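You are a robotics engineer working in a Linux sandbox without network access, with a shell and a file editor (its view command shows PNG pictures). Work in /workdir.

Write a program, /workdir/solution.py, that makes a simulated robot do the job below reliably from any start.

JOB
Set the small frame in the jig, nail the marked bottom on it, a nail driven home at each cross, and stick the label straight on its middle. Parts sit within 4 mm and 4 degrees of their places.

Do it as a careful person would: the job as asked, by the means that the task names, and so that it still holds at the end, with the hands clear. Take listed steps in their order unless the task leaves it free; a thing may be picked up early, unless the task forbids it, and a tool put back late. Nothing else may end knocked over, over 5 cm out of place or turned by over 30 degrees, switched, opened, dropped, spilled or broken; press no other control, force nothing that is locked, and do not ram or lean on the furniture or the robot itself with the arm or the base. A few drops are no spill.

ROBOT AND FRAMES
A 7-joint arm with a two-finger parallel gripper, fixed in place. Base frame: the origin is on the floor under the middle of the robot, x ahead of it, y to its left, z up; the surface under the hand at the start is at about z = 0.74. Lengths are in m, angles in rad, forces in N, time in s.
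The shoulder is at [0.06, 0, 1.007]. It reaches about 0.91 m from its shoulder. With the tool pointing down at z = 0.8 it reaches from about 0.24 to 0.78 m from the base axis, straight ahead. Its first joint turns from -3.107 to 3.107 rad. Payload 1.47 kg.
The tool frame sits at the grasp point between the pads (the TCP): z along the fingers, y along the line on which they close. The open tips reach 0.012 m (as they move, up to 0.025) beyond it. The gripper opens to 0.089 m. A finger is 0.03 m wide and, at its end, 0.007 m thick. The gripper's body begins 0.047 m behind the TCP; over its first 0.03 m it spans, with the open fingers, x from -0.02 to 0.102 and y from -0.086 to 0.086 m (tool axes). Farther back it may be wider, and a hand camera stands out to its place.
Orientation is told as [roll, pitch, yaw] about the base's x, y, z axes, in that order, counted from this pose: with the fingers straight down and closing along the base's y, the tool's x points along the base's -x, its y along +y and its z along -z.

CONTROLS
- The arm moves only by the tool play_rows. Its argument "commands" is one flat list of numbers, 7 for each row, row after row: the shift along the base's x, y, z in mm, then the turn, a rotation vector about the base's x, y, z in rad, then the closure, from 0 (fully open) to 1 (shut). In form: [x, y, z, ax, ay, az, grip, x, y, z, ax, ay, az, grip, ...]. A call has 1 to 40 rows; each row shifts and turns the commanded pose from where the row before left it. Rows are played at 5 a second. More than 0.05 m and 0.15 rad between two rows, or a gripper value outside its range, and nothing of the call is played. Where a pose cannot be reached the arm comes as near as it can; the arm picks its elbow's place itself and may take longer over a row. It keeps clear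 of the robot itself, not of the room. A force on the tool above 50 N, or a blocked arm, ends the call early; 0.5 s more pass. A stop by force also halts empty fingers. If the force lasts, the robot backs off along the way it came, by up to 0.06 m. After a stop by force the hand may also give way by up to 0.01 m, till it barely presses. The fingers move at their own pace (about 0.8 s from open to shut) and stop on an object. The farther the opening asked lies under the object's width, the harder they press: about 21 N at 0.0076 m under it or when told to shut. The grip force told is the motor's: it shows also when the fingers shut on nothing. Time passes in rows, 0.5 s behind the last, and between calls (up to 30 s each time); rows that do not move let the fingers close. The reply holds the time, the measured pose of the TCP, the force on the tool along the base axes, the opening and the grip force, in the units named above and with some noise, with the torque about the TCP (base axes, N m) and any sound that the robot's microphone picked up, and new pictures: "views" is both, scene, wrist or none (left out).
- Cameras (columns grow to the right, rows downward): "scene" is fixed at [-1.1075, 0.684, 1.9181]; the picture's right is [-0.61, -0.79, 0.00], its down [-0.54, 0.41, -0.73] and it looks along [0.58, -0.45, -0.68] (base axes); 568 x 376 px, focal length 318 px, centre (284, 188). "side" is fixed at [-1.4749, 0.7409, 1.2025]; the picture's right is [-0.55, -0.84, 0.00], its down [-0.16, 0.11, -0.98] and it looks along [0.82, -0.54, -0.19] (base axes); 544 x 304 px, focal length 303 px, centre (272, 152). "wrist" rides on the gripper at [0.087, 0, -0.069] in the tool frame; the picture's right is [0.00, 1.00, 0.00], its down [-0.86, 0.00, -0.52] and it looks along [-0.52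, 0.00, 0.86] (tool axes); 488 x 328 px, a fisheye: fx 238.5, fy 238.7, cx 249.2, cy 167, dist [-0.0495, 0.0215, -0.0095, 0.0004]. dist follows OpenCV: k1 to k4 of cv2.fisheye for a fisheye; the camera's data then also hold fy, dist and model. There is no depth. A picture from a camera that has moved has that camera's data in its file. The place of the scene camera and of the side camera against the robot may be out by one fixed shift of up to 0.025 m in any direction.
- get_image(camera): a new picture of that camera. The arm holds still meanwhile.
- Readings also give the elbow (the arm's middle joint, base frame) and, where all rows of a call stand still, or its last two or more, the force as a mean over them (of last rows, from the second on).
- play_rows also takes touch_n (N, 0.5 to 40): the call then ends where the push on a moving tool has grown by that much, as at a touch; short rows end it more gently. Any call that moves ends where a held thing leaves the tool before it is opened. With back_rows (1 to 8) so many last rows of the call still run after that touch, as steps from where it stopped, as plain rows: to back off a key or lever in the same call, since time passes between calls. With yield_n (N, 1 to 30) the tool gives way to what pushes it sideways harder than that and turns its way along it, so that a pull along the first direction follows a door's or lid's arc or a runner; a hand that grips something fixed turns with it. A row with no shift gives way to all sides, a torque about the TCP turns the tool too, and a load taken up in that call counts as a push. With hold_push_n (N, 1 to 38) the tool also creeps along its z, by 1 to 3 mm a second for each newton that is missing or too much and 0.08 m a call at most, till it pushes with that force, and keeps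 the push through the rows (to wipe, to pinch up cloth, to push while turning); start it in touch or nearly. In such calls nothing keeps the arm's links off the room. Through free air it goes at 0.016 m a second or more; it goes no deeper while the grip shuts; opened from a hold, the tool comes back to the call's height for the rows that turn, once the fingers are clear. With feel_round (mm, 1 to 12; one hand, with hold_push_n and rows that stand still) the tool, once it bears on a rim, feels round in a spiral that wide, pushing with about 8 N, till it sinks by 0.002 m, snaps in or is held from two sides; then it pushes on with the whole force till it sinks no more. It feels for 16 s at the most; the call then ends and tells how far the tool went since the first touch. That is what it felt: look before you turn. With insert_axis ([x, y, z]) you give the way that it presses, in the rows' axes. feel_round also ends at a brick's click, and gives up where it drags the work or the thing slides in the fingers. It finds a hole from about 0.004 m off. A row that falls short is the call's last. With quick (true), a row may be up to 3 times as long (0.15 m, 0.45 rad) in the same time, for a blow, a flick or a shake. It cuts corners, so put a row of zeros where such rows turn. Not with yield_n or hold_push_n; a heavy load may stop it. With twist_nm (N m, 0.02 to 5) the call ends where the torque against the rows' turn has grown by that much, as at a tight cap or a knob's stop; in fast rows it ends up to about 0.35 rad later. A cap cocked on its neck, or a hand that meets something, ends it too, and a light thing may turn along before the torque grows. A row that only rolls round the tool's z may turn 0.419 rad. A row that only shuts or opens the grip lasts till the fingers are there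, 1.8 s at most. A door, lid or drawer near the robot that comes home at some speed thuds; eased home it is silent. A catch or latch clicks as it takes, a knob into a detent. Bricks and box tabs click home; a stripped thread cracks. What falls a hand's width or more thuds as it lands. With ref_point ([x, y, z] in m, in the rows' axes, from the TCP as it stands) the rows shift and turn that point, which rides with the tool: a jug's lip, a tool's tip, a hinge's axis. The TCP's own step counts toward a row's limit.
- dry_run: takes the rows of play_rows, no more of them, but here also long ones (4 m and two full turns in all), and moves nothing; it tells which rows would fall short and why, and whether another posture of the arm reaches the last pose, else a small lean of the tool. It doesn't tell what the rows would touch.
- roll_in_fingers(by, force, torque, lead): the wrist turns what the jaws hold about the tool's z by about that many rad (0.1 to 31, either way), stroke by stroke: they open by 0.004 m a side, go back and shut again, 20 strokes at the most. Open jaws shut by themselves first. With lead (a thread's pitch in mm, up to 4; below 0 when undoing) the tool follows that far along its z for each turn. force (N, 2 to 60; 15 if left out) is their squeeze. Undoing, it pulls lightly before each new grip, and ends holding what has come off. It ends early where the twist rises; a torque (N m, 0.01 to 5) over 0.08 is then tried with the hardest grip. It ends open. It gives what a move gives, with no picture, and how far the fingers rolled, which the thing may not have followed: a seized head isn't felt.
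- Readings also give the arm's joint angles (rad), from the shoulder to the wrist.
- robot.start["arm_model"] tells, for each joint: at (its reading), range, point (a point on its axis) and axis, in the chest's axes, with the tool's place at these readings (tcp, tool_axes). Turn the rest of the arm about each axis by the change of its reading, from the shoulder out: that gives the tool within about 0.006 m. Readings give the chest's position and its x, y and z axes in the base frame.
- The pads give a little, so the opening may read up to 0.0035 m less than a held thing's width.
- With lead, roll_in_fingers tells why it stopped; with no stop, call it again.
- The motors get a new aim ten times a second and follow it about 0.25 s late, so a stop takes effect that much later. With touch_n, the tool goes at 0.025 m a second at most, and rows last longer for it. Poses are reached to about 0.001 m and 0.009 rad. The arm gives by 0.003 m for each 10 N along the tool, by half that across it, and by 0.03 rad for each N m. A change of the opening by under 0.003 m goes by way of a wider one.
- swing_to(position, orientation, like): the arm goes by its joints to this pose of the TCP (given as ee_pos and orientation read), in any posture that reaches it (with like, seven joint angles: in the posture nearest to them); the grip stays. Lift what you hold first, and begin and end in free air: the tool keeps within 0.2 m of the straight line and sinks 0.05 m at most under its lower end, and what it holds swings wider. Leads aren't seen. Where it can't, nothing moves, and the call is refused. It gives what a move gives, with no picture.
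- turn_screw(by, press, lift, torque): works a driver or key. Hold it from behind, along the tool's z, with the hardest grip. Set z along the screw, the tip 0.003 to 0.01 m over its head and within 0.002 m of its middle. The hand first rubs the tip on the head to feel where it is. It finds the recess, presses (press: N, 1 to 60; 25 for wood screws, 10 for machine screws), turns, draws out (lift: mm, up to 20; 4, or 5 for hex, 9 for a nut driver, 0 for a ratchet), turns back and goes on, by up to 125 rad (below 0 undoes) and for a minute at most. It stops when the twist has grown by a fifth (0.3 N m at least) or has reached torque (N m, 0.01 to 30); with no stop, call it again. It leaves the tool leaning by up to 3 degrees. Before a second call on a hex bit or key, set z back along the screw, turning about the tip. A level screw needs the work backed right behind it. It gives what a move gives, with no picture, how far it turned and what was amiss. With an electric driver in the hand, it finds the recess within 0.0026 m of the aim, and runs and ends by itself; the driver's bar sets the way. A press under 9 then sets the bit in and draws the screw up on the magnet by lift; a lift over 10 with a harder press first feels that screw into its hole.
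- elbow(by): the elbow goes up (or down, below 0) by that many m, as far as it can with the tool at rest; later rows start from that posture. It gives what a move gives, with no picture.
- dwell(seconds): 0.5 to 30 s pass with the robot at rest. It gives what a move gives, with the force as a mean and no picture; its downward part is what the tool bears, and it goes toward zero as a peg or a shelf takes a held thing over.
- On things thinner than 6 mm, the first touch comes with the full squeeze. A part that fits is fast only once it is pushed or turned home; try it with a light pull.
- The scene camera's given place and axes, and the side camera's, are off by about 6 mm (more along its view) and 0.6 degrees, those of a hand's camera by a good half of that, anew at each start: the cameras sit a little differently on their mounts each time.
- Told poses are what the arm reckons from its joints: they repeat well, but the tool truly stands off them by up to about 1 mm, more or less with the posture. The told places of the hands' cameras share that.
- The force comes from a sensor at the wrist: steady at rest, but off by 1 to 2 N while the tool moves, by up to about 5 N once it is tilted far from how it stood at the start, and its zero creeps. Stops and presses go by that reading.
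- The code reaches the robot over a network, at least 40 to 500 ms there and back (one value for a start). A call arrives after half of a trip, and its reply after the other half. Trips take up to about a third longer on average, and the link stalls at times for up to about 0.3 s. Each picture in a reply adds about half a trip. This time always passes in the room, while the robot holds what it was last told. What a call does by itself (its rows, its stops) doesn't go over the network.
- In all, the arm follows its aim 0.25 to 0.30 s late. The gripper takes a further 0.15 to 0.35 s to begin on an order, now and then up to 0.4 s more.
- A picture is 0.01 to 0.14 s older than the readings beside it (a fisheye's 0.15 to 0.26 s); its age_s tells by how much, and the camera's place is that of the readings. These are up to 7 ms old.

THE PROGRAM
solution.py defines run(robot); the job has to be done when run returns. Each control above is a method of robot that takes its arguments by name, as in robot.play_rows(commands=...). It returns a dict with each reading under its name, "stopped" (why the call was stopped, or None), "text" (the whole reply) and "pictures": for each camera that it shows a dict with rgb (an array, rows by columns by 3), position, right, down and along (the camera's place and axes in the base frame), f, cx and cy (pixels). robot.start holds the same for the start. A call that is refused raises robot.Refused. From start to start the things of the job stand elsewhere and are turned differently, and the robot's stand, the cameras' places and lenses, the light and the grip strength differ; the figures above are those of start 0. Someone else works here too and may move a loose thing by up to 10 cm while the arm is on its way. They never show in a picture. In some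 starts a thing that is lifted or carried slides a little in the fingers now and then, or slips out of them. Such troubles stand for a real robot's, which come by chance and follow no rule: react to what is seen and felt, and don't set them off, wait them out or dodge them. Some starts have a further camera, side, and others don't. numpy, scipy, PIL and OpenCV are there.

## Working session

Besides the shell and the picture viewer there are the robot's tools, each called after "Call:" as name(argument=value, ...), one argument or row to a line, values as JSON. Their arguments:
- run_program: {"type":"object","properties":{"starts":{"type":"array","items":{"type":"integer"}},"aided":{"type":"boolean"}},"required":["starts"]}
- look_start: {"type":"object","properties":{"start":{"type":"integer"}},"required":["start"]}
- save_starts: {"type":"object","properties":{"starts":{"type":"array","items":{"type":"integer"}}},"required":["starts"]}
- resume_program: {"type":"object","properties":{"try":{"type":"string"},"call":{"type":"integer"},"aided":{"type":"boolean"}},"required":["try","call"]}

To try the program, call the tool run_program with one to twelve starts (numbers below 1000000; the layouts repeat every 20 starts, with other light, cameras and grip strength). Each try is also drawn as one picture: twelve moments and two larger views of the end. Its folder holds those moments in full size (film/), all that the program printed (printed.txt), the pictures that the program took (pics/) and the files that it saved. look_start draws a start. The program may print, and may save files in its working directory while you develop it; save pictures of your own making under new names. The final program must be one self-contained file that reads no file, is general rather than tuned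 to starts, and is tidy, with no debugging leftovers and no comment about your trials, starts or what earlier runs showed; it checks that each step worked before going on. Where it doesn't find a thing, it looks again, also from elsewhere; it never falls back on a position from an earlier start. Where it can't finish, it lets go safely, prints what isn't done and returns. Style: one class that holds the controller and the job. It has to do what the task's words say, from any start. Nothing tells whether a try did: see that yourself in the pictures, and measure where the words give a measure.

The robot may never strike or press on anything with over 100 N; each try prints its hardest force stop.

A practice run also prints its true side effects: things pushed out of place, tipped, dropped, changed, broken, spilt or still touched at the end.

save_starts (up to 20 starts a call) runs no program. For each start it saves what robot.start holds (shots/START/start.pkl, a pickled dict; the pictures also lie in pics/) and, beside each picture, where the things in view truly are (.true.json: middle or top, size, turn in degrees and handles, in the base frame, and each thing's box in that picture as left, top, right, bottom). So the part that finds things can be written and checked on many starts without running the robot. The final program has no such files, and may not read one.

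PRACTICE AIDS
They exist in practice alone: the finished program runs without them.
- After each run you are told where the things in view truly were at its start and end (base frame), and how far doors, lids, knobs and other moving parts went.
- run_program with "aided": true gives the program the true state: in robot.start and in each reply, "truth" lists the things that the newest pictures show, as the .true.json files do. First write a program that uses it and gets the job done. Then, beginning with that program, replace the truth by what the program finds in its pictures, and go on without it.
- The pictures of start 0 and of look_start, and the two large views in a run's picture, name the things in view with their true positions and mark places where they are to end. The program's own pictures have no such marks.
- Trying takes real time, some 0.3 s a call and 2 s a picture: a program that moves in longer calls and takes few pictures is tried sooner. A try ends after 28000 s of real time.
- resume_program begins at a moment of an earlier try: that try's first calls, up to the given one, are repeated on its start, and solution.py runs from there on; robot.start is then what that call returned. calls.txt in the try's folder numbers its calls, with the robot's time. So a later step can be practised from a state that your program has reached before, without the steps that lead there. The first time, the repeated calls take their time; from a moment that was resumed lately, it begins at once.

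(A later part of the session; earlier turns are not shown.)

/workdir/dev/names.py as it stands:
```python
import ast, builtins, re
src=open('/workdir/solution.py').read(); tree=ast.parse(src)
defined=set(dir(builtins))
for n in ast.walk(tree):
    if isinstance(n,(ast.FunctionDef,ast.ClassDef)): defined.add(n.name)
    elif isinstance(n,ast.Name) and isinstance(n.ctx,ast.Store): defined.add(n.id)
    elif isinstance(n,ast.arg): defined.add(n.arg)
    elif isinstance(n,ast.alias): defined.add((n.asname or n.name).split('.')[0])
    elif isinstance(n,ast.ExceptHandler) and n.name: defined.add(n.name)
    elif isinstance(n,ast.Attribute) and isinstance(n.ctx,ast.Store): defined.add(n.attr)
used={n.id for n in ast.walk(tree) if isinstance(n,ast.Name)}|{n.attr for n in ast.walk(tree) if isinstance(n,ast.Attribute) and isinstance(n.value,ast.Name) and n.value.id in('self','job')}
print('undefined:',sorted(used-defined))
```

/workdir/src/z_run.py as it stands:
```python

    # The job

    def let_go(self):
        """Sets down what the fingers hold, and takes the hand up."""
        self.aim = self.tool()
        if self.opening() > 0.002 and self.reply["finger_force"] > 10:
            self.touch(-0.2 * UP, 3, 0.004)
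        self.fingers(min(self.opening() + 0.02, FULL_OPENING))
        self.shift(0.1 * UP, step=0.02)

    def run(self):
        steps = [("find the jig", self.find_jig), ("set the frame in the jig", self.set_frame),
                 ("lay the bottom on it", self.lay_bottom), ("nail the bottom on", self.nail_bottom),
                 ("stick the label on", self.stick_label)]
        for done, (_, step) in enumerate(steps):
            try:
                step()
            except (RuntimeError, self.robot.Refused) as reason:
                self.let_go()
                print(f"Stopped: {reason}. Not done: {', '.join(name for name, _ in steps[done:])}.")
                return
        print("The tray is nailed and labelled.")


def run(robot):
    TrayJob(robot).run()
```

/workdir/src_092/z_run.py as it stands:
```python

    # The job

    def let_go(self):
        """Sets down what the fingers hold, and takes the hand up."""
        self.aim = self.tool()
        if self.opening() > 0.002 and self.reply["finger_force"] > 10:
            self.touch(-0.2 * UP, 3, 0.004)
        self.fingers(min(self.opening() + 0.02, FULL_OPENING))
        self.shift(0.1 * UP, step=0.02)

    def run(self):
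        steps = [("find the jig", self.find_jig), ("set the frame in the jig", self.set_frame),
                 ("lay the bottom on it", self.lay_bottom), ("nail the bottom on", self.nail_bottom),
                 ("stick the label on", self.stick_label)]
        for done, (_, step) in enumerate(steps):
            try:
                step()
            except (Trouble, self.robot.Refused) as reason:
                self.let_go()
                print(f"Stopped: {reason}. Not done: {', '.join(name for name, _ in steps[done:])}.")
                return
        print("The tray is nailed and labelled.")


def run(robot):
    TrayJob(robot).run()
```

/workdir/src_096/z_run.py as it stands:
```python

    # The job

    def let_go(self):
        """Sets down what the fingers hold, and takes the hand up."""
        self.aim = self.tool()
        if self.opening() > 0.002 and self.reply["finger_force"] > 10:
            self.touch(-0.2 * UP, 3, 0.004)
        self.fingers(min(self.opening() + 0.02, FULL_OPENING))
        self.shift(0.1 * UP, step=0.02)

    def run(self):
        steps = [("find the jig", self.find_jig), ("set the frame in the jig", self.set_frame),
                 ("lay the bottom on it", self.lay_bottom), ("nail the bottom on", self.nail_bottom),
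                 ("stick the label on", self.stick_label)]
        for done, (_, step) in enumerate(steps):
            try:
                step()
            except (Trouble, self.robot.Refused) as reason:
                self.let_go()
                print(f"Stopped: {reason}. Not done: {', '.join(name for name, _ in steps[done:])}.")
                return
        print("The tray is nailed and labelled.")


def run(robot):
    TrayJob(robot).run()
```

```bash
cd /workdir; ls; ls src dev | head -80; cat build.sh; wc -l src/*.py
```

```text
__pycache__
build.sh
dev
pics
runs
shots
solution.py
src
src_092
src_096
src_fingertip
start0
dev:
all.sh
base.py
blk.py
cal0.npy
crop.py
drop.py
drops.py
drv.py
drv2.py
ed.py
edges.py
exp1.py
exp2.py
exp3.py
exp4.py
exp5.py
ham.py
inhand.py
kin.py
l.sh
lab.py
labtest.py
labtest2.py
lean.py
lean2.py
lean3.py
logs.sh
mont.py
names.py
o.png
off.py
ortho.py
rel.py
seam.sh
seat.py
sh2.sh
show.sh
slide.py
sn.py
stray.py
stray2.py
stray3.py
stray4.py
stray5.py
t1.py
t2.py
t3.py
t4.py
t5.py
t6.py
t7.py
t8.py
tilt.py
v.sh
var.py
vis.py
w.sh

src:
a_head.py
b_geom.py
c_motion.py
d_parts.py
e_nails.py
f_label.py
proxy.py
t_all.py
t_collect.py
t_drop.py
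t_dry.py
t_ham.py
t_label.py
t_ladder.py
t_ladder0.py
t_lean.py
t_nails.py
t_parts.py
t_rec.py
t_rec0.py
# usage: build.sh [test file]
cd /workdir/src
if [ -z "$1" ]; then cat [a-h]_*.py z_run.py > ../solution.py; else cat [a-h]_*.py proxy.py $1 > ../solution.py; fi
python3 -m py_compile ../solution.py
python3 /workdir/dev/names.py
   91 src/a_head.py
  262 src/b_geom.py
  255 src/c_motion.py
  166 src/d_parts.py
  363 src/e_nails.py
  122 src/f_label.py
  124 src/proxy.py
    8 src/t_all.py
   17 src/t_collect.py
   20 src/t_drop.py
   19 src/t_dry.py
   24 src/t_ham.py
   19 src/t_label.py
   19 src/t_ladder.py
   18 src/t_ladder0.py
   36 src/t_lean.py
   15 src/t_nails.py
    7 src/t_parts.py
   44 src/t_rec.py
   43 src/t_rec0.py
   41 src/t_seam.py
   40 src/t_seam0.py
   24 src/t_slip.py
   19 src/t_stand.py
    8 src/t_survey.py
   15 src/t_x.py
   27 src/z_run.py
 1846 total
```

```bash
cd /workdir; cat src/e_nails.py
```

```text
    # The nails

    def nail_bottom(self):
        """Stands a nail on each cross and then drives them all, until none is missing."""
        self.find_block()
        self.tidy_views = self.look_over_work()
        for _ in range(4):
            for cross in CROSSES:
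                if cross not in self.nails:
                    self.stand_nail(cross)
            if "standing" in self.nails.values():
                self.drive_nails()
            if [self.nails.get(cross) for cross in CROSSES] == ["home"] * len(CROSSES):
                return
        raise RuntimeError("not every cross has a nail driven home")

    def stand_nail(self, cross):
        """Stands a nail on a cross: one from the block, or one that has fallen."""
        for attempt in range(8):
            stray = self.fetch_stray_nail() if attempt or not self.holes else None
            if stray is None and not self.holes:
                return
            grip = stray or self.take_nail()
            if grip is not None and self.start_nail(at(self.bottom, *cross), grip):
                self.nails[cross] = "standing"
                if stray is None:
                    self.holes.pop(0)
                return

    def find_block(self):
        position, axes = self.locate(BLOCK)
        block = (np.r_[position[:2], self.bench + BLOCK.height], turn(UP, heading(axes[:, 0])))
        views = [self.look_at(at(block, z=0.01), 0.19, self.outward(block[0]) + side, 0.1)
                 for side in (1.2, -1.2)]
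        self.block = fit(views, BLOCK, block, "xyzw", (3, 2, 1.5))[0]

    def upright(self):
        """The axes of a standing nail, and of the tool that presses on it."""
        return pointing_down(heading(self.jig[1][:, 0]))

    @staticmethod
    def nail_grip(head):
        """The pose of a held nail's point in the tool's, with its head at this place."""
        axes = turn([0, 1, 0], -NAIL_SLANT)
        return head + NAIL_LENGTH * axes[:, 2], axes

    def holds_nail(self):
        return 0.0022 < self.opening() < 0.0045

    def take_nail(self):
        """Draws a nail from the next hole, or strikes that off as empty. Returns the grip, or None."""
        grip = self.nail_grip(np.array([-0.007, 0, FINGERTIP - 0.0127]))
        nail = (at(self.block, *self.holes[0], -HOLE_DEPTH), self.upright())
        position, axes = self.carrying(nail, grip)
        self.fingers(0.012)
        self.travel(position + 0.04 * UP, axes, height=0.125)
        if not self.still_lies(BLOCK, self.block):
            self.find_block()
            return None
        self.settle(position)
        self.fingers(0)
        if not self.holds_nail():
            self.holes.pop(0)
        self.shift(0.015 * UP, step=0.005, rest=2)
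        return grip if self.holds_nail() else None

    def start_nail(self, cross, grip):
        """Presses the held nail into the wood and lets go. Tells whether it was held to the end."""
        reach = np.linalg.norm((cross - self.shoulder)[:2])
        bearing = turn(UP, np.clip(8 * (reach - 0.65), 0, 0.45)) @ self.jig[1]
        along, away, _ = bearing.T
        cross = cross - 0.001 * away
        axes = turn(along, -NAIL_LEAN) @ pointing_down(heading(along))
        pose = self.carrying((cross + 0.012 * UP, axes), grip)
        self.travel(*pose, height=0.12)
        self.settle(*pose)
        self.unloaded = self.force()
        if not (self.holds_nail() and self.touch(-0.022 * UP)):
            return False
        gone = self.push_nail(cross, grip, along, away)
        if gone < 0.0065 and self.holds_nail():
            self.fingers(0.008)
            self.shift((0.009 - gone) * UP, step=0.002)
            self.fingers(0)
            self.push_nail(cross, grip, along, away)
        held = self.holds_nail()
        self.fingers(0.012)
        self.shift(0.04 * UP, step=0.01)
        return held

    def push_nail(self, cross, grip, along, away):
        """Pushes till the fingers are near the wood, then eases off. Returns how far they went.

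        A push to the side lays the shank against a pad, so that the nail slides less easily.
        """
        start = self.tool()[0][2]
        friction = NAIL_FRICTION * self.reply["finger_force"]
        for _ in range(70):
            position, axes = combine(self.tool(), grip)
            astray = position + axes[:, 2] * (cross - position)[2] / axes[2, 2] - cross
            clear = at(self.tool(), -0.015, 0, FINGERTIP)[2] - cross[2]
            down = self.push()[2]
            if down > START_FORCE or clear < 0.002 or not self.holds_nail():
                break
            aside = np.clip(down + 1 - friction, min(NAIL_SHEAR * down, 4), 7)
            aside *= down > 4 and astray @ away < 0.0045
            self.bear((2.5 if down < 6.5 else 1.1) * UP - 0.8 * (aside + self.push() @ away) * away,
                      -0.5 * (astray @ along) * along)
        self.rest(6)
        for down in self.push()[2] * np.array([1, 0.6, 0.2]):
            self.bear(0.8 * (down * UP - self.push()))
        return start - self.tool()[0][2]

    # The hammer

    def find_hammer(self):
        along, away = (heading(axis) for axis in self.jig[1].T[:2])
        centre = np.r_[self.block[0][:2], self.bench + HAMMER.height]
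        for attempt in range(3):
            if attempt:
                self.overview = self.survey()
            for place, _ in candidates(self.overview, HAMMER, centre, 0.3, along, 1 + attempt):
                views = [self.look_at(place, 0.2, away + side, pitch)
                         for side, pitch in ((0, 0.5), (-1.3, -0.3), (-1.3, 0.3))]
                hammer = search(views, HAMMER, place, 0.03, along, "xyw")
                if hammer is not None:
                    return hammer
        raise RuntimeError("the hammer was not found")

    def holds_hammer(self):
        return 0.019 < self.opening() < 0.026

    def take_hammer(self):
        """Grips the hammer's head with the peen against the palm. Returns the tool's pose there."""
        for _ in range(3):
            self.fingers(0)
            position, axes = self.find_hammer()
            top = position + HAMMER.boxes[1][5] * UP
            self.fingers(0.045)
            self.travel(top + 0.035 * UP, pointing_down(heading(axes[:, 0])))
            if self.move(top - (PALM - 0.004) * UP, step=0.005, touch_n=3) and self.touch(-0.008 * UP, 2):
                self.aim = self.tool()
                self.fingers(0)
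                if self.holds_hammer():
                    return self.tool()
                self.fingers(0.045)
            self.move(top + 0.05 * UP, step=0.02)
        raise RuntimeError("the hammer could not be gripped")

    def carry_hammer(self, position, axes):
        self.travel(position, axes, height=self.bottom[0][2] + NAIL_LENGTH + 0.075 - self.bench)
        if not self.holds_hammer():
            raise RuntimeError("the hammer slipped from the fingers")

    def drive_nails(self):
        """Presses all standing nails home with the hammer's face, and puts the hammer back."""
        stand = self.take_hammer()
        self.shift(0.03 * UP, step=0.01)
        reach = stand[0][2] - self.bench
        try:
            pressed = {cross: self.press_on(at(self.bottom, *cross), reach, DRIVE_FORCE)
                       for cross, state in self.nails.items() if state == "standing"}
            _, wood = self.press_on(self.bottom[0], reach, 20)
        finally:
            self.carry_hammer(stand[0] + 0.035 * UP, stand[1])
            self.touch(-0.04 * UP, 3, 0.002)
            self.fingers(0.045)
            self.shift(0.09 * UP, step=0.02)
        for cross, (first, last) in pressed.items():
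            if first - wood < 0.004:
                del self.nails[cross]
            elif last - wood < 0.0015:
                self.nails[cross] = "home"

    def press_on(self, point, reach, force):
        """Presses on what stands on a point until the hammer sinks no more.

        Returns the tool's heights when half of the force was first borne, and at the end.
        """
        start = point + (reach + NAIL_LENGTH + 0.02) * UP
        self.carry_hammer(start, self.upright())
        self.unloaded = self.force()
        for depth, step in ((0.019, 0.002), (0.01, 0.0006), (0.022, 0.0015)):
            if self.touch(-depth * UP, step=step):
                break
        borne, pressed = [], []
        for step in range(90):
            push = self.push()
            more = min(force - push[2], 7 if push[2] > 14 else 4)
            free = self.bear(np.r_[-0.4 * push[:2] * (step > 5), more])
            height = self.tool()[0][2]
            if self.push()[2] > force / 2:
                borne.append(height)
            if self.push()[2] > force - 3 or not free:
                pressed.append(height)
            if len(pressed) > 3 and pressed[-4] - height < 0.00015:
                break
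        self.move(np.r_[self.tool()[0][:2], start[2]], self.upright(), step=0.01)
        if not borne:
            raise RuntimeError("the hammer finds nothing to bear on")
        return borne[0], borne[-1]

    # A nail that has fallen

    def in_solid(self, points):
        """Which of the points lie in the bench, the jig, the tray, the block or a standing nail."""
        def box(top, x=0.004, y=0.004):
            u, v, z = within(self.jig, top)
            return u - x, u + x, v - y, v + y, -1, z

        boxes = JIG.boxes + [box(at(self.jig, z=-JIG.height), 1, 1)]
        boxes += [box(pose[0], *part.boxes[0][1:4:2])
                  for part, pose in ((BOTTOM, self.bottom), (BLOCK, self.block))]
        boxes += [box(at(self.block, *hole, NAIL_LENGTH - HOLE_DEPTH)) for hole in self.holes]
        boxes += [box(at(self.bottom, *cross, NAIL_LENGTH - 0.004))
                  for cross, state in self.nails.items() if state == "standing"]
        low, high = np.reshape(boxes, (-1, 3, 2)).T.swapaxes(1, 2)
        local = within(self.jig, np.array(points))[:, None]
        return ((low < local) & (local < high)).all(2).any(1)

    def across(self, point, direction):
        """The yaw for the camera, away from the robot, with the fingers closing across a direction."""
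        return heading(direction * np.sign(direction @ level(self.outward(point))))

    def has_room(self, point, direction, opening):
        """Whether the hand stays clear with its fingertips at a point, closing across a direction."""
        x, y, z = np.mgrid[-1:1:8j, -1:1:20j, 0.002:0.065:0.004].reshape(3, -1)
        fingers = np.c_[0.0165 * x, y * (opening / 2 + 0.008 + 0.48 * z), z]
        body = np.mgrid[-0.02:0.105:0.007, -0.05:0.05:0.007, 0.07:0.07:1j].reshape(3, -1).T
        axes = turn(UP, self.across(point, direction))
        return not self.in_solid(point + np.vstack([fingers, body]) @ axes.T).any()

    def look_over_work(self):
        """Pictures of all that the nails are carried over."""
        self.fingers(0)
        return [self.look_at(at(self.jig, x, 0, 0.02), 0.22, heading(self.jig[1][:, 1]), 0.2)
                for x in (0.25, 0.13, -0.02)]

    def stray_nails(self):
        """The poses of nails that have come to lie on a surface."""
        views = self.look_over_work()
        for view, before in zip(views, self.tidy_views):
            view.before = before

        def in_view(nail):
            eye = min((view.pose[0] for view in views), key=lambda eye: np.linalg.norm(eye - nail[0]))
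            beside = [at(nail, 0, y) for y in (-0.003, 0.003)]
            return (self.in_solid(beside - 0.0025 * UP).all() and not self.in_solid(beside).all()
                    and not self.in_solid(np.linspace(nail[0], eye, 100)).any())

        levels = ((NAIL_ON_PALE, self.bottom[0], 0.13), (NAIL_ON_PALE, self.block[0], 0.07),
                  (NAIL_ON_DARK, at(self.jig, z=STOP_HEIGHT), 0.14), (NAIL_ON_DARK, self.jig[0], 0.17),
                  (NAIL_ON_DARK, at(self.jig, 0.22, 0, -JIG.height), 0.17))
        return [lying_nail(views, model, nail) for model, centre, reach in levels
                for nail in candidates(views, model, centre + NAIL_RADIUS * UP, reach, 0, 8)
                if in_view(nail)]

    def fetch_stray_nail(self):
        """Finds a lying nail and takes it up point downward. Returns the grip on it, or None."""
        def misses(nail):
            return sum(np.linalg.norm(nail[0] - place) < 0.015 for place in self.missed)

        while len(self.missed) < 16:
            nails = [nail for nail in self.stray_nails()
                     if misses(nail) < 5 and (self.lies_open(nail) or self.way_out(nail))]
            if not nails:
                break
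            nail = min(nails, key=misses)
            if self.lies_open(nail):
                grip = self.lift_by_head(nail[0], nail[1][:, 0] * (-1 if misses(nail) % 3 == 1 else 1))
                grip = grip and self.regrip_at_edge(grip)
                if grip is not None:
                    return grip
            else:
                self.drag_out(*self.way_out(nail))
            self.missed.append(nail[0])
        return None

    def lies_open(self, nail, opening=0.009):
        return all(self.has_room(at(nail, x), nail[1][:, 0], opening) for x in (-0.005, 0.005))

    def way_out(self, nail):
        """A place and direction for the fingertips, and a drag along the nail that frees it, or None."""
        for length, sign in product(np.arange(0.02, 0.13, 0.015), (1, -1)):
            drag = sign * length * nail[1][:, 0]
            if self.lies_open((nail[0] + drag, nail[1]), 0.025):
                for aside, side in product(np.arange(0, 0.015, 0.002), np.arange(4) * np.pi / 2):
                    direction = self.jig[1] @ level(side)
                    start = nail[0] + aside * direction
                    if all(self.has_room(point, direction, 0)
                           for point in np.linspace(start, start + drag, 5)):
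                        return start, direction, drag
        return None

    def set_tips_down(self, point, direction):
        """Rests the fingertips lightly where a nail lies. Tells whether they got there."""
        position = point + (FINGERTIP + 0.005) * UP
        self.travel(np.r_[point[:2], self.bench + 0.125], pointing_down(self.across(point, direction)))
        if not self.move(position, step=0.005, touch_n=4):
            return False
        self.settle(position)
        self.unloaded = self.force()
        self.touch(-0.01 * UP)
        for _ in range(3):
            self.bear((2.5 - self.push()[2]) * UP)
        return True

    def drag_out(self, start, direction, drag):
        """Slides a nail into the open under the shut fingertips."""
        if self.set_tips_down(start, direction):
            self.shift(drag, step=0.003, hold_push_n=4)
            self.aim = self.tool()
            self.shift(0.01 * UP, step=0.003)

    def lift_by_head(self, middle, toward_head):
        """Pinches a lying nail's head with the very tips of the fingers. Returns the grip, or None."""
        self.fingers(0.009)
        if not self.set_tips_down(middle + 0.005 * toward_head, toward_head):
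            return None
        self.fingers(0)
        grip = relative(self.tool(), (middle, pointing_down(heading(toward_head))))
        if self.holds_nail():
            self.shift(0.005 * UP, step=0.002, rest=3)
        if not self.holds_nail():
            self.fingers(0.009)
            self.shift(0.02 * UP)
            return None
        return grip

    def regrip_at_edge(self, grip):
        """Lays the nail with its head over the bottom's end, grips it well there and swings it down."""
        along, axes = self.jig[1][:, 0], self.upright()
        edge = at(self.bottom, BOTTOM.boxes[0][1], -0.049)
        head = edge + 0.007 * along + 0.001 * UP
        position, holding = self.carrying((head - NAIL_LENGTH / 2 * along, axes), grip)
        self.travel(position + 0.008 * UP, holding, height=0.11)
        self.settle(position + 0.005 * UP)
        if not self.holds_nail():
            return None
        self.touch(-0.009 * UP)
        self.fingers(0.009)
        self.shift(0.008 * UP)

        held = np.array([-0.0095, 0, FINGERTIP - 0.012])

        def head_at(point, pitch):
            pitched = axes @ turn([0, 1, 0], pitch)
            return point - pitched @ held, pitched

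        self.travel(*head_at(head + 0.025 * UP, 0), height=0.11)
        self.settle(*head_at(head + 0.015 * UP, 0))
        self.settle(*head_at(head, 0), step=0.005)
        self.fingers(0)
        self.shift(0.01 * UP, step=0.005)
        if not self.holds_nail():
            return None
        self.follow([head_at(edge + 0.025 * along + 0.035 * UP, 0.9),
                     head_at(edge + 0.025 * along + 0.015 * UP, 0.9)], step=0.01)
        self.follow([head_at(edge + 0.012 * along + 0.016 * UP, 0.7),
                     head_at(edge + 0.0013 * along + 0.016 * UP, NAIL_SLANT)], step=0.001, rest=2)
        self.shift(0.005 * along + 0.005 * UP)
        return self.nail_grip(held) if self.holds_nail() else None
```

```bash
cd /workdir; cat dev/stray5.py; echo ------; cat dev/stray4.py
```

```text
exec(open('/workdir/dev/stray.py').read().split("if __name__=='__main__':\n    rows")[0])
exec(''.join(open(f'/workdir/src/{f}').read() for f in ('c_motion.py','d_parts.py','e_nails.py')))
def show(job,n):
    t=time.time(); o=job.lies_open(n); w=None if o else job.way_out(n)
    print('   ',within(job.jig,n[0])*1e3+[0,0,752],f'y{np.degrees(heading(job.jig[1].T@n[1][:,0])):.0f}',o,w and (within(job.jig,w[0])[:2]*1e3,(w[1]@job.jig[1])[:2],(w[2]@job.jig[1])[:2]*1e3),f'{time.time()-t:.1f}s')
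run='097_start1040'; mount,sets,L=looks(run); job=TrayJob.__new__(TrayJob); vars(job).update(pickle.load(open(f'/workdir/runs/{run}/state.pkl','rb')))
job.block=(at(job.jig,0.2453,-0.025,0.018),job.jig[1]); job.tidy_views=[load(f,mount) for f,_ in sets[0]]
for k,holes,nails in ((1,HOLES[2:],{c:'standing' for c in CROSSES[:2]}),(len(sets)-1,[],{})):
    job.holes,job.nails=holes,nails; job.look_over_work=lambda:[load(f,mount) for f,_ in sets[k]]; print(k)
    for n in job.stray_nails(): show(job,n)
for u,v,z,y in ((254,-71,741,0),(254,-71,741,80),(169,8,741,138),(157,27,741,90),(133,-54,753,20),(133,10,753,90),(146,0,741,90),(50,-88,753,0),(178,-20,741,88)):
    show(job,(at(job.jig,u/1e3,v/1e3,z/1e3-0.7518),job.jig[1]@turn(UP,np.radians(y))))
------
exec(open('/workdir/dev/stray.py').read().split("if __name__=='__main__':\n    rows")[0])
src=open('/workdir/src/b_geom.py').read().replace("poses.append((position, turn(UP, yaw)))","poses.append((position, turn(UP, yaw))); SC[tuple(position)]=_"); SC={}
exec(src+''.join(open(f'/workdir/src/{f}').read() for f in ('c_motion.py','d_parts.py','e_nails.py')))
ln=lying_nail
def lying_nail(v,m,n): r=ln(v,m,n); return (*r,SC[tuple(n[0])])
for a in sys.argv[1:]:
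    s,k=a.split(':'); run=f'096_start{s}'; mount,sets,L=looks(run); job=TrayJob.__new__(TrayJob); vars(job).update(pickle.load(open(f'/workdir/runs/{run}/state.pkl','rb'))); job.holes=[]; job.nails={}
    job.look_over_work=lambda:[load(f,mount) for f,_ in sets[int(k)]]; t=time.time(); r=job.stray_nails()
    T={m[0] for _,l in sets[int(k)] for m in re.finditer(r'nail\([^)]*\) y[-\d]+ t[89]\d',l)}
    print(a,*T,f'{time.time()-t:.0f}s',*[f"\n    {within(job.jig,p)*1e3+[0,0,752]} y{np.degrees(heading(job.jig[1].T@ax[:,0])):.0f} s{sc:.3f}" for p,ax,sc in r])
```

```bash
cd /workdir; cat src/a_head.py src/b_geom.py; cat dev/stray.py | head -40
```

```text
"""Nails the bottom of a small tray onto its frame in a jig, and labels it.

Lengths are in m, angles in rad, forces in N. A pose is a pair (position, axes), with the axes
as the columns of a matrix. A part's x runs along its long side and its y away from the robot.
"""
from itertools import product
from types import SimpleNamespace

import cv2
import numpy as np
from scipy.optimize import least_squares
from scipy.spatial.transform import Rotation

UP = np.array([0.0, 0.0, 1.0])
TOOL_DOWN = np.diag([-1.0, 1.0, -1.0])
FULL_OPENING = 0.0888
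FINGERTIP = 0.0252                          # how far nearly shut fingers reach beyond the TCP
JOINT_STIFFNESS = np.array([1500, 1500, 1000, 1000, 1000, 800, 800])    # N m for each rad
TOOL_GIVE = np.array([0.00015, 0.00015, 0.0003])                        # m for each N, in its axes
PALM = 0.0475                               # how far the gripper's body lies behind the TCP
CAMERA_PLACE = np.array([0.087, 0.0, -0.069])
CAMERA_AXES = np.array([[0.0, 1.0, 0.0], [-0.856, 0.0, -0.517], [-0.517, 0.0, 0.856]]).T
WIDE_REACHES = (12, 8, 5, 3, 2, 1.5)        # pixels within which edges are sought, round by round
WARM, BRIGHT, PALE = np.array([[1.0, 0.0, -1.0], [1 / 3, 1 / 3, 1 / 3], [1.0, 1 / 3, -1 / 3]])


def rim_marks(x, y, band):
    """Pairs of rectangles (x0, x1, y0, y1), just inside and just outside each side of a part."""
    ends = [((s * (x - band), s * x, -y, y), (s * x, s * (x + band), -y, y)) for s in (1, -1)]
    sides = [((-x, x, s * (y - band), s * y), (-x, x, s * y, s * (y + band))) for s in (1, -1)]
    return ends + sides


POCKET = (0.1065, 0.062)                    # half the room between the jig's stops
STOP_HEIGHT = 0.0497
CROSSES = [(x, y) for x in (-0.082, 0.0, 0.082) for y in (0.0545, -0.0545)]
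HOLES = [(x, y) for y in (0.02, -0.02) for x in (-0.042, 0.0, 0.042)]
NAIL_LENGTH = 0.0256
NAIL_RADIUS = 0.0012
HOLE_DEPTH = 0.009
NAIL_SLANT = 0.3                            # between a held nail and the fingers
NAIL_LEAN = -0.01                           # of a nail as it is set on its cross
NAIL_FRICTION = 0.49                        # the push that the pads pass on, for each N of grip
NAIL_SHEAR = 0.31                           # the least push to the side, for each N downward
START_FORCE = 16.5                          # of the fingers on a nail
DRIVE_FORCE = 47                            # of the hammer on a nail
PEEL_FORCE = 6.8                            # draws the label slowly off its backing
PEEL_DIP = 1.15                             # of the fingers while they peel and carry the label
PRESS_DIP = 1.79                            # of the fingers while they let go of it
PEELED_GAP = 0.0088                         # from the fingertips to the peeled label's crease

# Each part: its boxes (x0, x1, y0, y1, z0, z1) about the middle of its top, the height of that
# top over the bench, and marks: the first rectangle of each pair has more of its colour.
JIG = SimpleNamespace(
    name="jig", pitch=0.002, height=0.012, colour=WARM, contrast=0.08, marks=rim_marks(0.14, 0.095, 0.02),
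    boxes=[(-0.14, 0.14, -0.0964, 0.0937, -0.012, 0),
           (-0.085, 0.085, 0.062, 0.082, 0, 0.0497), (-0.085, 0.085, -0.082, -0.062, 0, 0.0148),
           (0.1065, 0.1265, -0.0292, 0.0499, 0, 0.0497),
           (-0.1265, -0.1065, -0.0292, 0.0499, 0, 0.0497)])
FRAME = SimpleNamespace(
    name="frame", pitch=0.002, height=0.046, colour=PALE, contrast=0.12,
    marks=rim_marks(0.1055, 0.061, 0.012)
    + [(wall, (-0.06, 0.06, -0.02, 0.02)) for wall, _ in rim_marks(0.1055, 0.061, 0.012)],
    boxes=[(-0.1055, 0.1055, 0.049, 0.061, -0.046, 0), (-0.1055, 0.1055, -0.061, -0.049, -0.046, 0),
           (0.0935, 0.1055, -0.049, 0.049, -0.046, 0), (-0.1055, -0.0935, -0.049, 0.049, -0.046, 0)])
BOTTOM = SimpleNamespace(
    name="bottom", pitch=0.002, height=0.051, colour=PALE, contrast=0.15,
    marks=rim_marks(0.105, 0.0605, 0.012)
    + [((-0.06, 0.06, -0.02, 0.02), beside) for _, beside in rim_marks(0.105, 0.0605, 0.012)],
    boxes=[(-0.105, 0.105, -0.0605, 0.0605, -0.006, 0)])
BLOCK = SimpleNamespace(
    name="nail block", pitch=0.002, height=0.030, colour=PALE, contrast=0.15,
    marks=rim_marks(0.06, 0.035, 0.016), boxes=[(-0.06, 0.06, -0.035, 0.035, -0.030, 0)])
LABEL = SimpleNamespace(
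    name="label", pitch=0.002, height=0.0758, colour=BRIGHT, contrast=0.3,
    marks=rim_marks(0.035, 0.03, 0.012)
    + [((-0.03, 0.03, -0.025, 0.025), (-0.05, 0.05, 0.04, 0.1))],
    boxes=[(-0.035, 0.035, -0.03, 0.03, 0, 0)])
HAMMER = SimpleNamespace(
    name="hammer", pitch=0.002, height=0.048, colour=(WARM + PALE) / 2, contrast=0.1,
    marks=[((0.014, 0.13, -0.006, 0.006), (0.02, 0.13, 0.016 * s, 0.03 * s)) for s in (1, -1)]
    + [(beside, (-0.01, 0.01, -0.008, 0.008))
       for beside in ((0.012, 0.03, -0.006, 0.006), (-0.04, -0.014, -0.008, 0.008))],
    boxes=[(-0.0115, 0.0115, -0.0115, 0.0115, -0.048, 0.012), (0, 0, -0.0115, 0.0115, 0.048, 0.048),
           (0.0115, 0.15, -0.0095, 0.0095, 0, 0)])
NAIL_MARKS = ([((x, x + 0.007, -0.00075, 0.00075), (x, x + 0.007, 0.003 * s, 0.005 * s))
               for x in (-0.0105, -0.0035, 0.0035) for s in (1, -1)]
              + [((0.004 * s, 0.012 * s, -0.001, 0.001), (0.015 * s, 0.021 * s, -0.001, 0.001))
                 for s in (1, -1)])
NAIL_ON_PALE = SimpleNamespace(pitch=0.0005, colour=-PALE, contrast=0.1, marks=NAIL_MARKS)
NAIL_ON_DARK = SimpleNamespace(pitch=0.0005, colour=-WARM, contrast=0.025, marks=NAIL_MARKS)


def turn(axis, angle=1.0):
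    return Rotation.from_rotvec(np.asarray(axis) * angle).as_matrix()


def turn_between(start, end):
    return Rotation.from_matrix(end @ start.T).as_rotvec()


def heading(direction):
    return np.arctan2(direction[1], direction[0])


def level(yaw):
    """The level unit vector with this heading."""
    return np.array([np.cos(yaw), np.sin(yaw), 0.0])


def pointing_down(yaw, pitch=0.0):
    """Tool axes with the camera toward yaw and the fingers pitched from straight down that way."""
    return turn(UP, yaw + np.pi) @ turn([0, 1, 0], pitch) @ TOOL_DOWN


def pointing_along(yaw, dip, camera_side):
    """Tool axes with one finger over the other, pointing toward yaw and dipping by dip."""
    z = np.cos(dip) * level(yaw) - np.sin(dip) * UP
    x = camera_side * level(yaw + np.pi / 2)
    return np.array([x, np.cross(z, x), z]).T


def at(pose, x=0.0, y=0.0, z=0.0):
    """The point with these coordinates in a pose."""
    return pose[0] + pose[1] @ [x, y, z]


def within(pose, point):
    """The coordinates of a point in a pose."""
    return (point - pose[0]) @ pose[1]


def combine(pose, local):
    """A pose that is given in another one."""
    return at(pose, *local[0]), pose[1] @ local[1]


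def relative(pose, other):
    """The other pose as seen from the first."""
    return within(pose, other[0]), pose[1].T @ other[1]


def make_view(picture, opening, mount):
    """A wrist picture with its camera's model and a mask that leaves out the gripper."""
    left, _, right = np.linalg.svd(np.array([picture[k] for k in ("right", "down", "along")]).T)
    rgb = np.asarray(picture["rgb"], np.float32)
    view = SimpleNamespace(
        told=(np.array(picture["position"], float), left @ right), dist=np.array(picture["dist"]),
        focal=np.array([picture["f"], picture["fy"]]),
        centre=np.array([picture["cx"], picture["cy"]]) - 0.5,
        image=cv2.GaussianBlur(np.log(rgb + 12), (0, 0), 0.6), pose=(CAMERA_PLACE, CAMERA_AXES),
        before=None)
    view.free = np.zeros(rgb.shape[:2], np.uint8)
    cv2.circle(view.free, tuple(int(c) for c in view.centre), int(0.97 * view.focal[0]), 1, -1)
    view.free[:2] = view.free[int(view.centre[1] + 0.52 * view.focal[1]):] = 0
    tip = 0.028 - 0.011 * (opening / FULL_OPENING) ** 2
    outline = [(-0.003, tip), (0.011, tip), (0.03, -0.015), (0.055, -0.05), (-0.008, -0.05)]
    for side in (1, -1):
        corners = [(x, side * (opening / 2 + y), z) for x in (-0.017, 0.017) for y, z in outline]
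        cv2.fillConvexPoly(view.free, cv2.convexHull(project(view, corners).astype(np.int32)), 0)
    remount(view, mount)
    return view


def remount(view, mount):
    """Corrects the camera's told pose by a shift and a turn in its own axes."""
    view.pose = (at(view.told, *mount[:3]), view.told[1] @ turn(mount[3:]))


def project(view, points):
    local = within(view.pose, np.asarray(points))
    across = np.hypot(local[..., 0], local[..., 1]) + 1e-12
    angle = np.minimum(np.arctan2(across, local[..., 2]), 1.4)
    radius = angle * np.polyval([*view.dist[::-1], 1], angle ** 2)
    return local[..., :2] * (radius / across)[..., None] * view.focal + view.centre


def pick(image, pixels, method=cv2.INTER_CUBIC):
    pixels = pixels.astype(np.float32)
    return cv2.remap(image, pixels[..., 0], pixels[..., 1], method)


def top_view(views, pose, colour, reach, pitch):
    """How much of a colour lies on the plane of a pose, out to reach, and where any view shows it.

    A view with an earlier one to go by gives only what has been added since.
    """
    steps = np.arange(-round(reach / pitch), round(reach / pitch) + 1) * pitch
    points = pose[0] + steps[None, :, None] * pose[1][:, 0] + steps[:, None, None] * pose[1][:, 1]
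    total = weights = 0
    for view in views:
        pixels = project(view, points)
        amount = pick(view.image @ colour, pixels)
        if view.before is not None:
            earlier = pick(view.before.image @ colour, project(view.before, points))
            exposure = cv2.GaussianBlur(amount - earlier, (0, 0), 0.006 / pitch)
            earlier = cv2.GaussianBlur(earlier, (0, 0), 0.00075 / pitch)
            bound = cv2.dilate(earlier, np.ones((2 * int(0.0016 / pitch) + 1,) * 2))
            amount = np.maximum(amount - exposure - bound, 0)
        distance = np.linalg.norm(points - view.pose[0], axis=-1)
        weight = pick(view.free, pixels, cv2.INTER_NEAREST) / distance ** 8
        total, weights = total + amount * weight, weights + weight
    return total / (weights + 1e-12), weights > 0


def candidates(views, part, centre, reach, facing, count=4):
    """The level poses within reach of centre, at its height, where a part's marks show best."""
    pitch = part.pitch * (2 if reach > 100 * part.pitch else 1)
    margin = round(np.abs(part.marks).max() / pitch) + 4
    layers = top_view(views, (centre, np.eye(3)), part.colour, reach + margin * pitch, pitch)
    layers = np.dstack(layers).astype(np.float32)
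    size = len(layers)
    inner = size - 2 * margin
    steps = (np.arange(inner) - inner // 2) * pitch
    near = np.hypot(*np.meshgrid(steps, steps)) < reach
    peaks = []
    for yaw in facing + np.arange(-0.5, 0.5, 1 / 60) * np.pi:
        warp = cv2.getRotationMatrix2D((size // 2, size // 2), np.degrees(yaw), 1)
        sums = cv2.integral(cv2.warpAffine(layers, warp, (size, size)))

        def mean(rectangle):
            xs, ys = margin + np.sort(np.floor(np.reshape(rectangle, (2, 2)) / pitch + 1)).astype(int)
            corner = [sums[y:y + inner, x:x + inner] for y in ys for x in xs]
            value, count = np.moveaxis(corner[0] - corner[1] - corner[2] + corner[3], -1, 0)
            return np.where(count > 0.5 * np.ptp(xs) * np.ptp(ys), value / (count + 1e-6), np.nan)

        contrasts = np.array([mean(more) - mean(less) for more, less in part.marks])
        score = near * np.nan_to_num(np.minimum(contrasts, 2 * contrasts.min(0)).mean(0))
        highest = (score > part.contrast) & (score == cv2.dilate(score, np.ones((15, 15))))
        peaks += [(score[row, column], centre + turn(UP, yaw) @ [steps[column], steps[row], 0], yaw)
                  for row, column in np.argwhere(highest)]
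    poses = []
    for _, position, yaw in sorted(peaks, key=lambda peak: -peak[0]):
        if len(poses) < count and all(np.linalg.norm(position - pose[0]) > 25 * part.pitch for pose in poses):
            poses.append((position, turn(UP, yaw)))
    return poses


def edge_points(boxes):
    """Points along all edges of the boxes, and the direction of the edge at each."""
    points, directions = [], []
    for box in np.reshape(boxes, (-1, 3, 2)):
        for axis in range(3):
            count = int((box[axis, 1] - box[axis, 0]) / 0.003)
            spans = [np.unique(span) for span in box]
            spans[axis] = np.linspace(*box[axis], count + 2)[1:-1]
            points.append(np.stack(np.meshgrid(*spans), -1).reshape(-1, 3))
            directions.append(np.tile(np.eye(3)[axis], (len(points[-1]), 1)))
    return np.vstack(points), np.vstack(directions)


def in_sight(points, eye, boxes):
    rays = eye - points + 1e-9
    clear = np.ones(len(points), bool)
    for box in np.reshape(boxes, (-1, 3, 2)):
        if np.ptp(box, axis=1).min() > 0:
            low, high = (box[:, 0] + 2e-4 - points) / rays, (box[:, 1] - 2e-4 - points) / rays
            clear &= np.maximum(np.minimum(low, high).max(1), 0) >= np.maximum(low, high).min(1)
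    return clear


def find_edges(view, points, directions, reach):
    """For each model point: the pixel of the nearest strong edge, its normal and its strength."""
    pixels = project(view, points)
    along = project(view, points + 0.001 * directions) - pixels
    length = np.linalg.norm(along, axis=1)
    along /= length[:, None] + 1e-9
    normal = along[:, ::-1] * [1, -1]
    steps = np.arange(-reach - 0.5, reach + 0.51, 0.25)
    lines = pixels[:, None] + normal[:, None] * steps[None, :, None]
    profile = sum(pick(view.image, lines + k * along[:, None]) for k in (-1, 0, 1)) / 3
    slope, steps = np.linalg.norm(profile[:, 4:] - profile[:, :-4], axis=2), steps[2:-2]
    peak = np.argmax(slope * np.exp(-0.5 * (steps / reach) ** 2), axis=1)
    inside = np.clip(peak, 1, len(steps) - 2)
    before, top, after = (slope[np.arange(len(peak)), inside + k] for k in (-1, 0, 1))
    fraction = np.clip(0.5 * (before - after) / np.minimum(before + after - 2 * top, -1e-6), -1, 1)
    usable = pick(view.free, lines, cv2.INTER_NEAREST).all(1) & (length > 0.25)
    edge = pixels + normal * (steps[inside] + 0.25 * fraction)[:, None]
    return edge, normal, np.where(peak == inside, top, 0), usable


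def fit(views, part, pose, freedoms="xyw", reaches=(8, 5, 3, 2, 1.5), mount=None):
    """Fits a part's edges to the pictures. Freedoms: shifts x, y, z and turns u, v, w about them.

    Returns the pose, the share of the edges in sight that agree with it, and the camera's mount,
    which is fitted as well if one is given.
    """
    points, directions = edge_points(part.boxes)
    chosen = ["xyzuvw".index(freedom) for freedom in freedoms]

    def place(values):
        change = np.zeros(6)
        change[chosen] = values[:len(chosen)]
        if mount is not None:
            for view in views:
                remount(view, mount + values[len(chosen):])
        return at(pose, *change[:3]), pose[1] @ turn(change[3:])

    def misses(values):
        position, axes = place(values)
        return np.concatenate([
            ((project(view, position + model @ axes.T) - edge) * normal).sum(1)
            for view, model, edge, normal, _ in found])

    values = np.zeros(len(chosen) + (0 if mount is None else 6))
    for reach in reaches:
        position, axes = place(values)
        found, expected = [], 0
        for view in views:
            edge, normal, strength, usable = find_edges(
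                view, position + points @ axes.T, directions @ axes.T, reach)
            usable &= in_sight(points, within((position, axes), view.pose[0]), part.boxes)
            kept = usable & (strength > 0.05)
            found.append((view, points[kept], edge[kept], normal[kept], strength[kept]))
            expected += usable.sum()
        weights = np.minimum(np.concatenate([entry[-1] for entry in found]) / 0.25, 1)
        if len(weights) < 20:
            return pose, 0.0, mount
        values = least_squares(lambda v: np.r_[misses(v) * weights, 10 * v], values, loss="cauchy",
                               f_scale=0.2 * reach, x_scale=0.001, max_nfev=15).x
    share = (np.abs(misses(values)) < 0.8).sum() / expected
    return place(values), share, None if mount is None else mount + values[len(chosen):]


def best(fits):
    return max(fits, key=lambda found: found[1], default=(None, 0, None))


def search(views, part, centre, reach, facing, freedoms="xyw", least=0.45, tilts=()):
    """The pose of a part near centre, if at least that share of its edges bears it out.

    Where no level pose fits well, the part is tried leaning to each side by these tilts.
    """
    poses = candidates(views, part, centre, reach, facing)
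    pose, share, _ = best([fit(views, part, pose, freedoms) for pose in poses])
    if share < 0.75 and tilts:
        poses = poses[:2] + candidates(views, part, centre + 0.03 * UP, reach, facing, 2)
        pose, share, _ = best([
            fit(views, part, (position + 0.06 * tilt * UP, axes @ turn(level(side), tilt)),
                "xyzuvw", WIDE_REACHES)
            for position, axes in poses for tilt in tilts for side in np.arange(4) * np.pi / 2])
        least += 0.15
    return pose if share >= least else None


def lying_nail(views, model, rough):
    """The pose of a nail that lies about at this one, with x toward its wider end."""
    nail, = candidates(views, model, rough[0], 0.004, 0, 1) or [rough]
    marks = top_view(views, nail, model.colour, 0.02, 0.0005)[0]
    line, beside = (marks[rows].mean(0) - np.median(marks) for rows in ([39, 40, 41], [36, 37, 43, 44]))
    shift = np.argmax(np.convolve(line - 0.5 * np.median(line[25:55]), np.ones(49), "valid"))
    wider = beside[shift + 43:shift + 49].mean() > beside[shift:shift + 6].mean()
    return at(nail, (shift - (17.5 if wider else 14.5)) * 0.0005), nail[1] @ turn(UP, 0 if wider else np.pi)
exec(open('/workdir/dev/inhand.py').read().split("if __name__=='__main__':\n  for run")[0])
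def looks(run):
    L,mount=info(run); s=pickle.load(open(f'/workdir/runs/{run}/state.pkl','rb')) if False else None
    lines=L.split('\n'); gi=[l for l in lines if 'get_image' in l or re.match('RES (start_nail|lift_by|regrip|peel_l|lay_l|press_l)',l)]
    fs=sorted([f for f in glob.glob(f'/workdir/runs/{run}/pics/*_wrist.png') if not f.endswith('000_wrist.png')]); assert abs(len(fs)-len(gi))<=1,(len(fs),len(gi))
    sel=[(f,l) for f,l in zip(fs,gi) if 'look_over_work' in l]
    return mount,[sel[i:i+3] for i in range(0,len(sel)-2,3)],L
if __name__=='__main__':
    rows=[]
    for s in (1019,1020,1021,1024,1028,1029):
        run=f'096_start{s}'; mount,sets,L=looks(run); print(run,re.search('RES DROP.*',L)[0])
        row=[]
        for (f0,_),(f1,_) in zip(sets[0],sets[1]):
            a,b=(load(f,mount) for f in (f0,f1)); k=np.ones((3,3))
            d=np.maximum(b.image-cv2.dilate(a.image,k),cv2.erode(a.image,k)-b.image).clip(0).mean(2)*b.free
            im=cv2.imread(f1); im[d>0.08]=(0,0,255); row.append(im[:290,20:470])
        rows.append(np.hstack(row))
    cv2.imwrite('/workdir/dev/o.png',np.vstack(rows))
```

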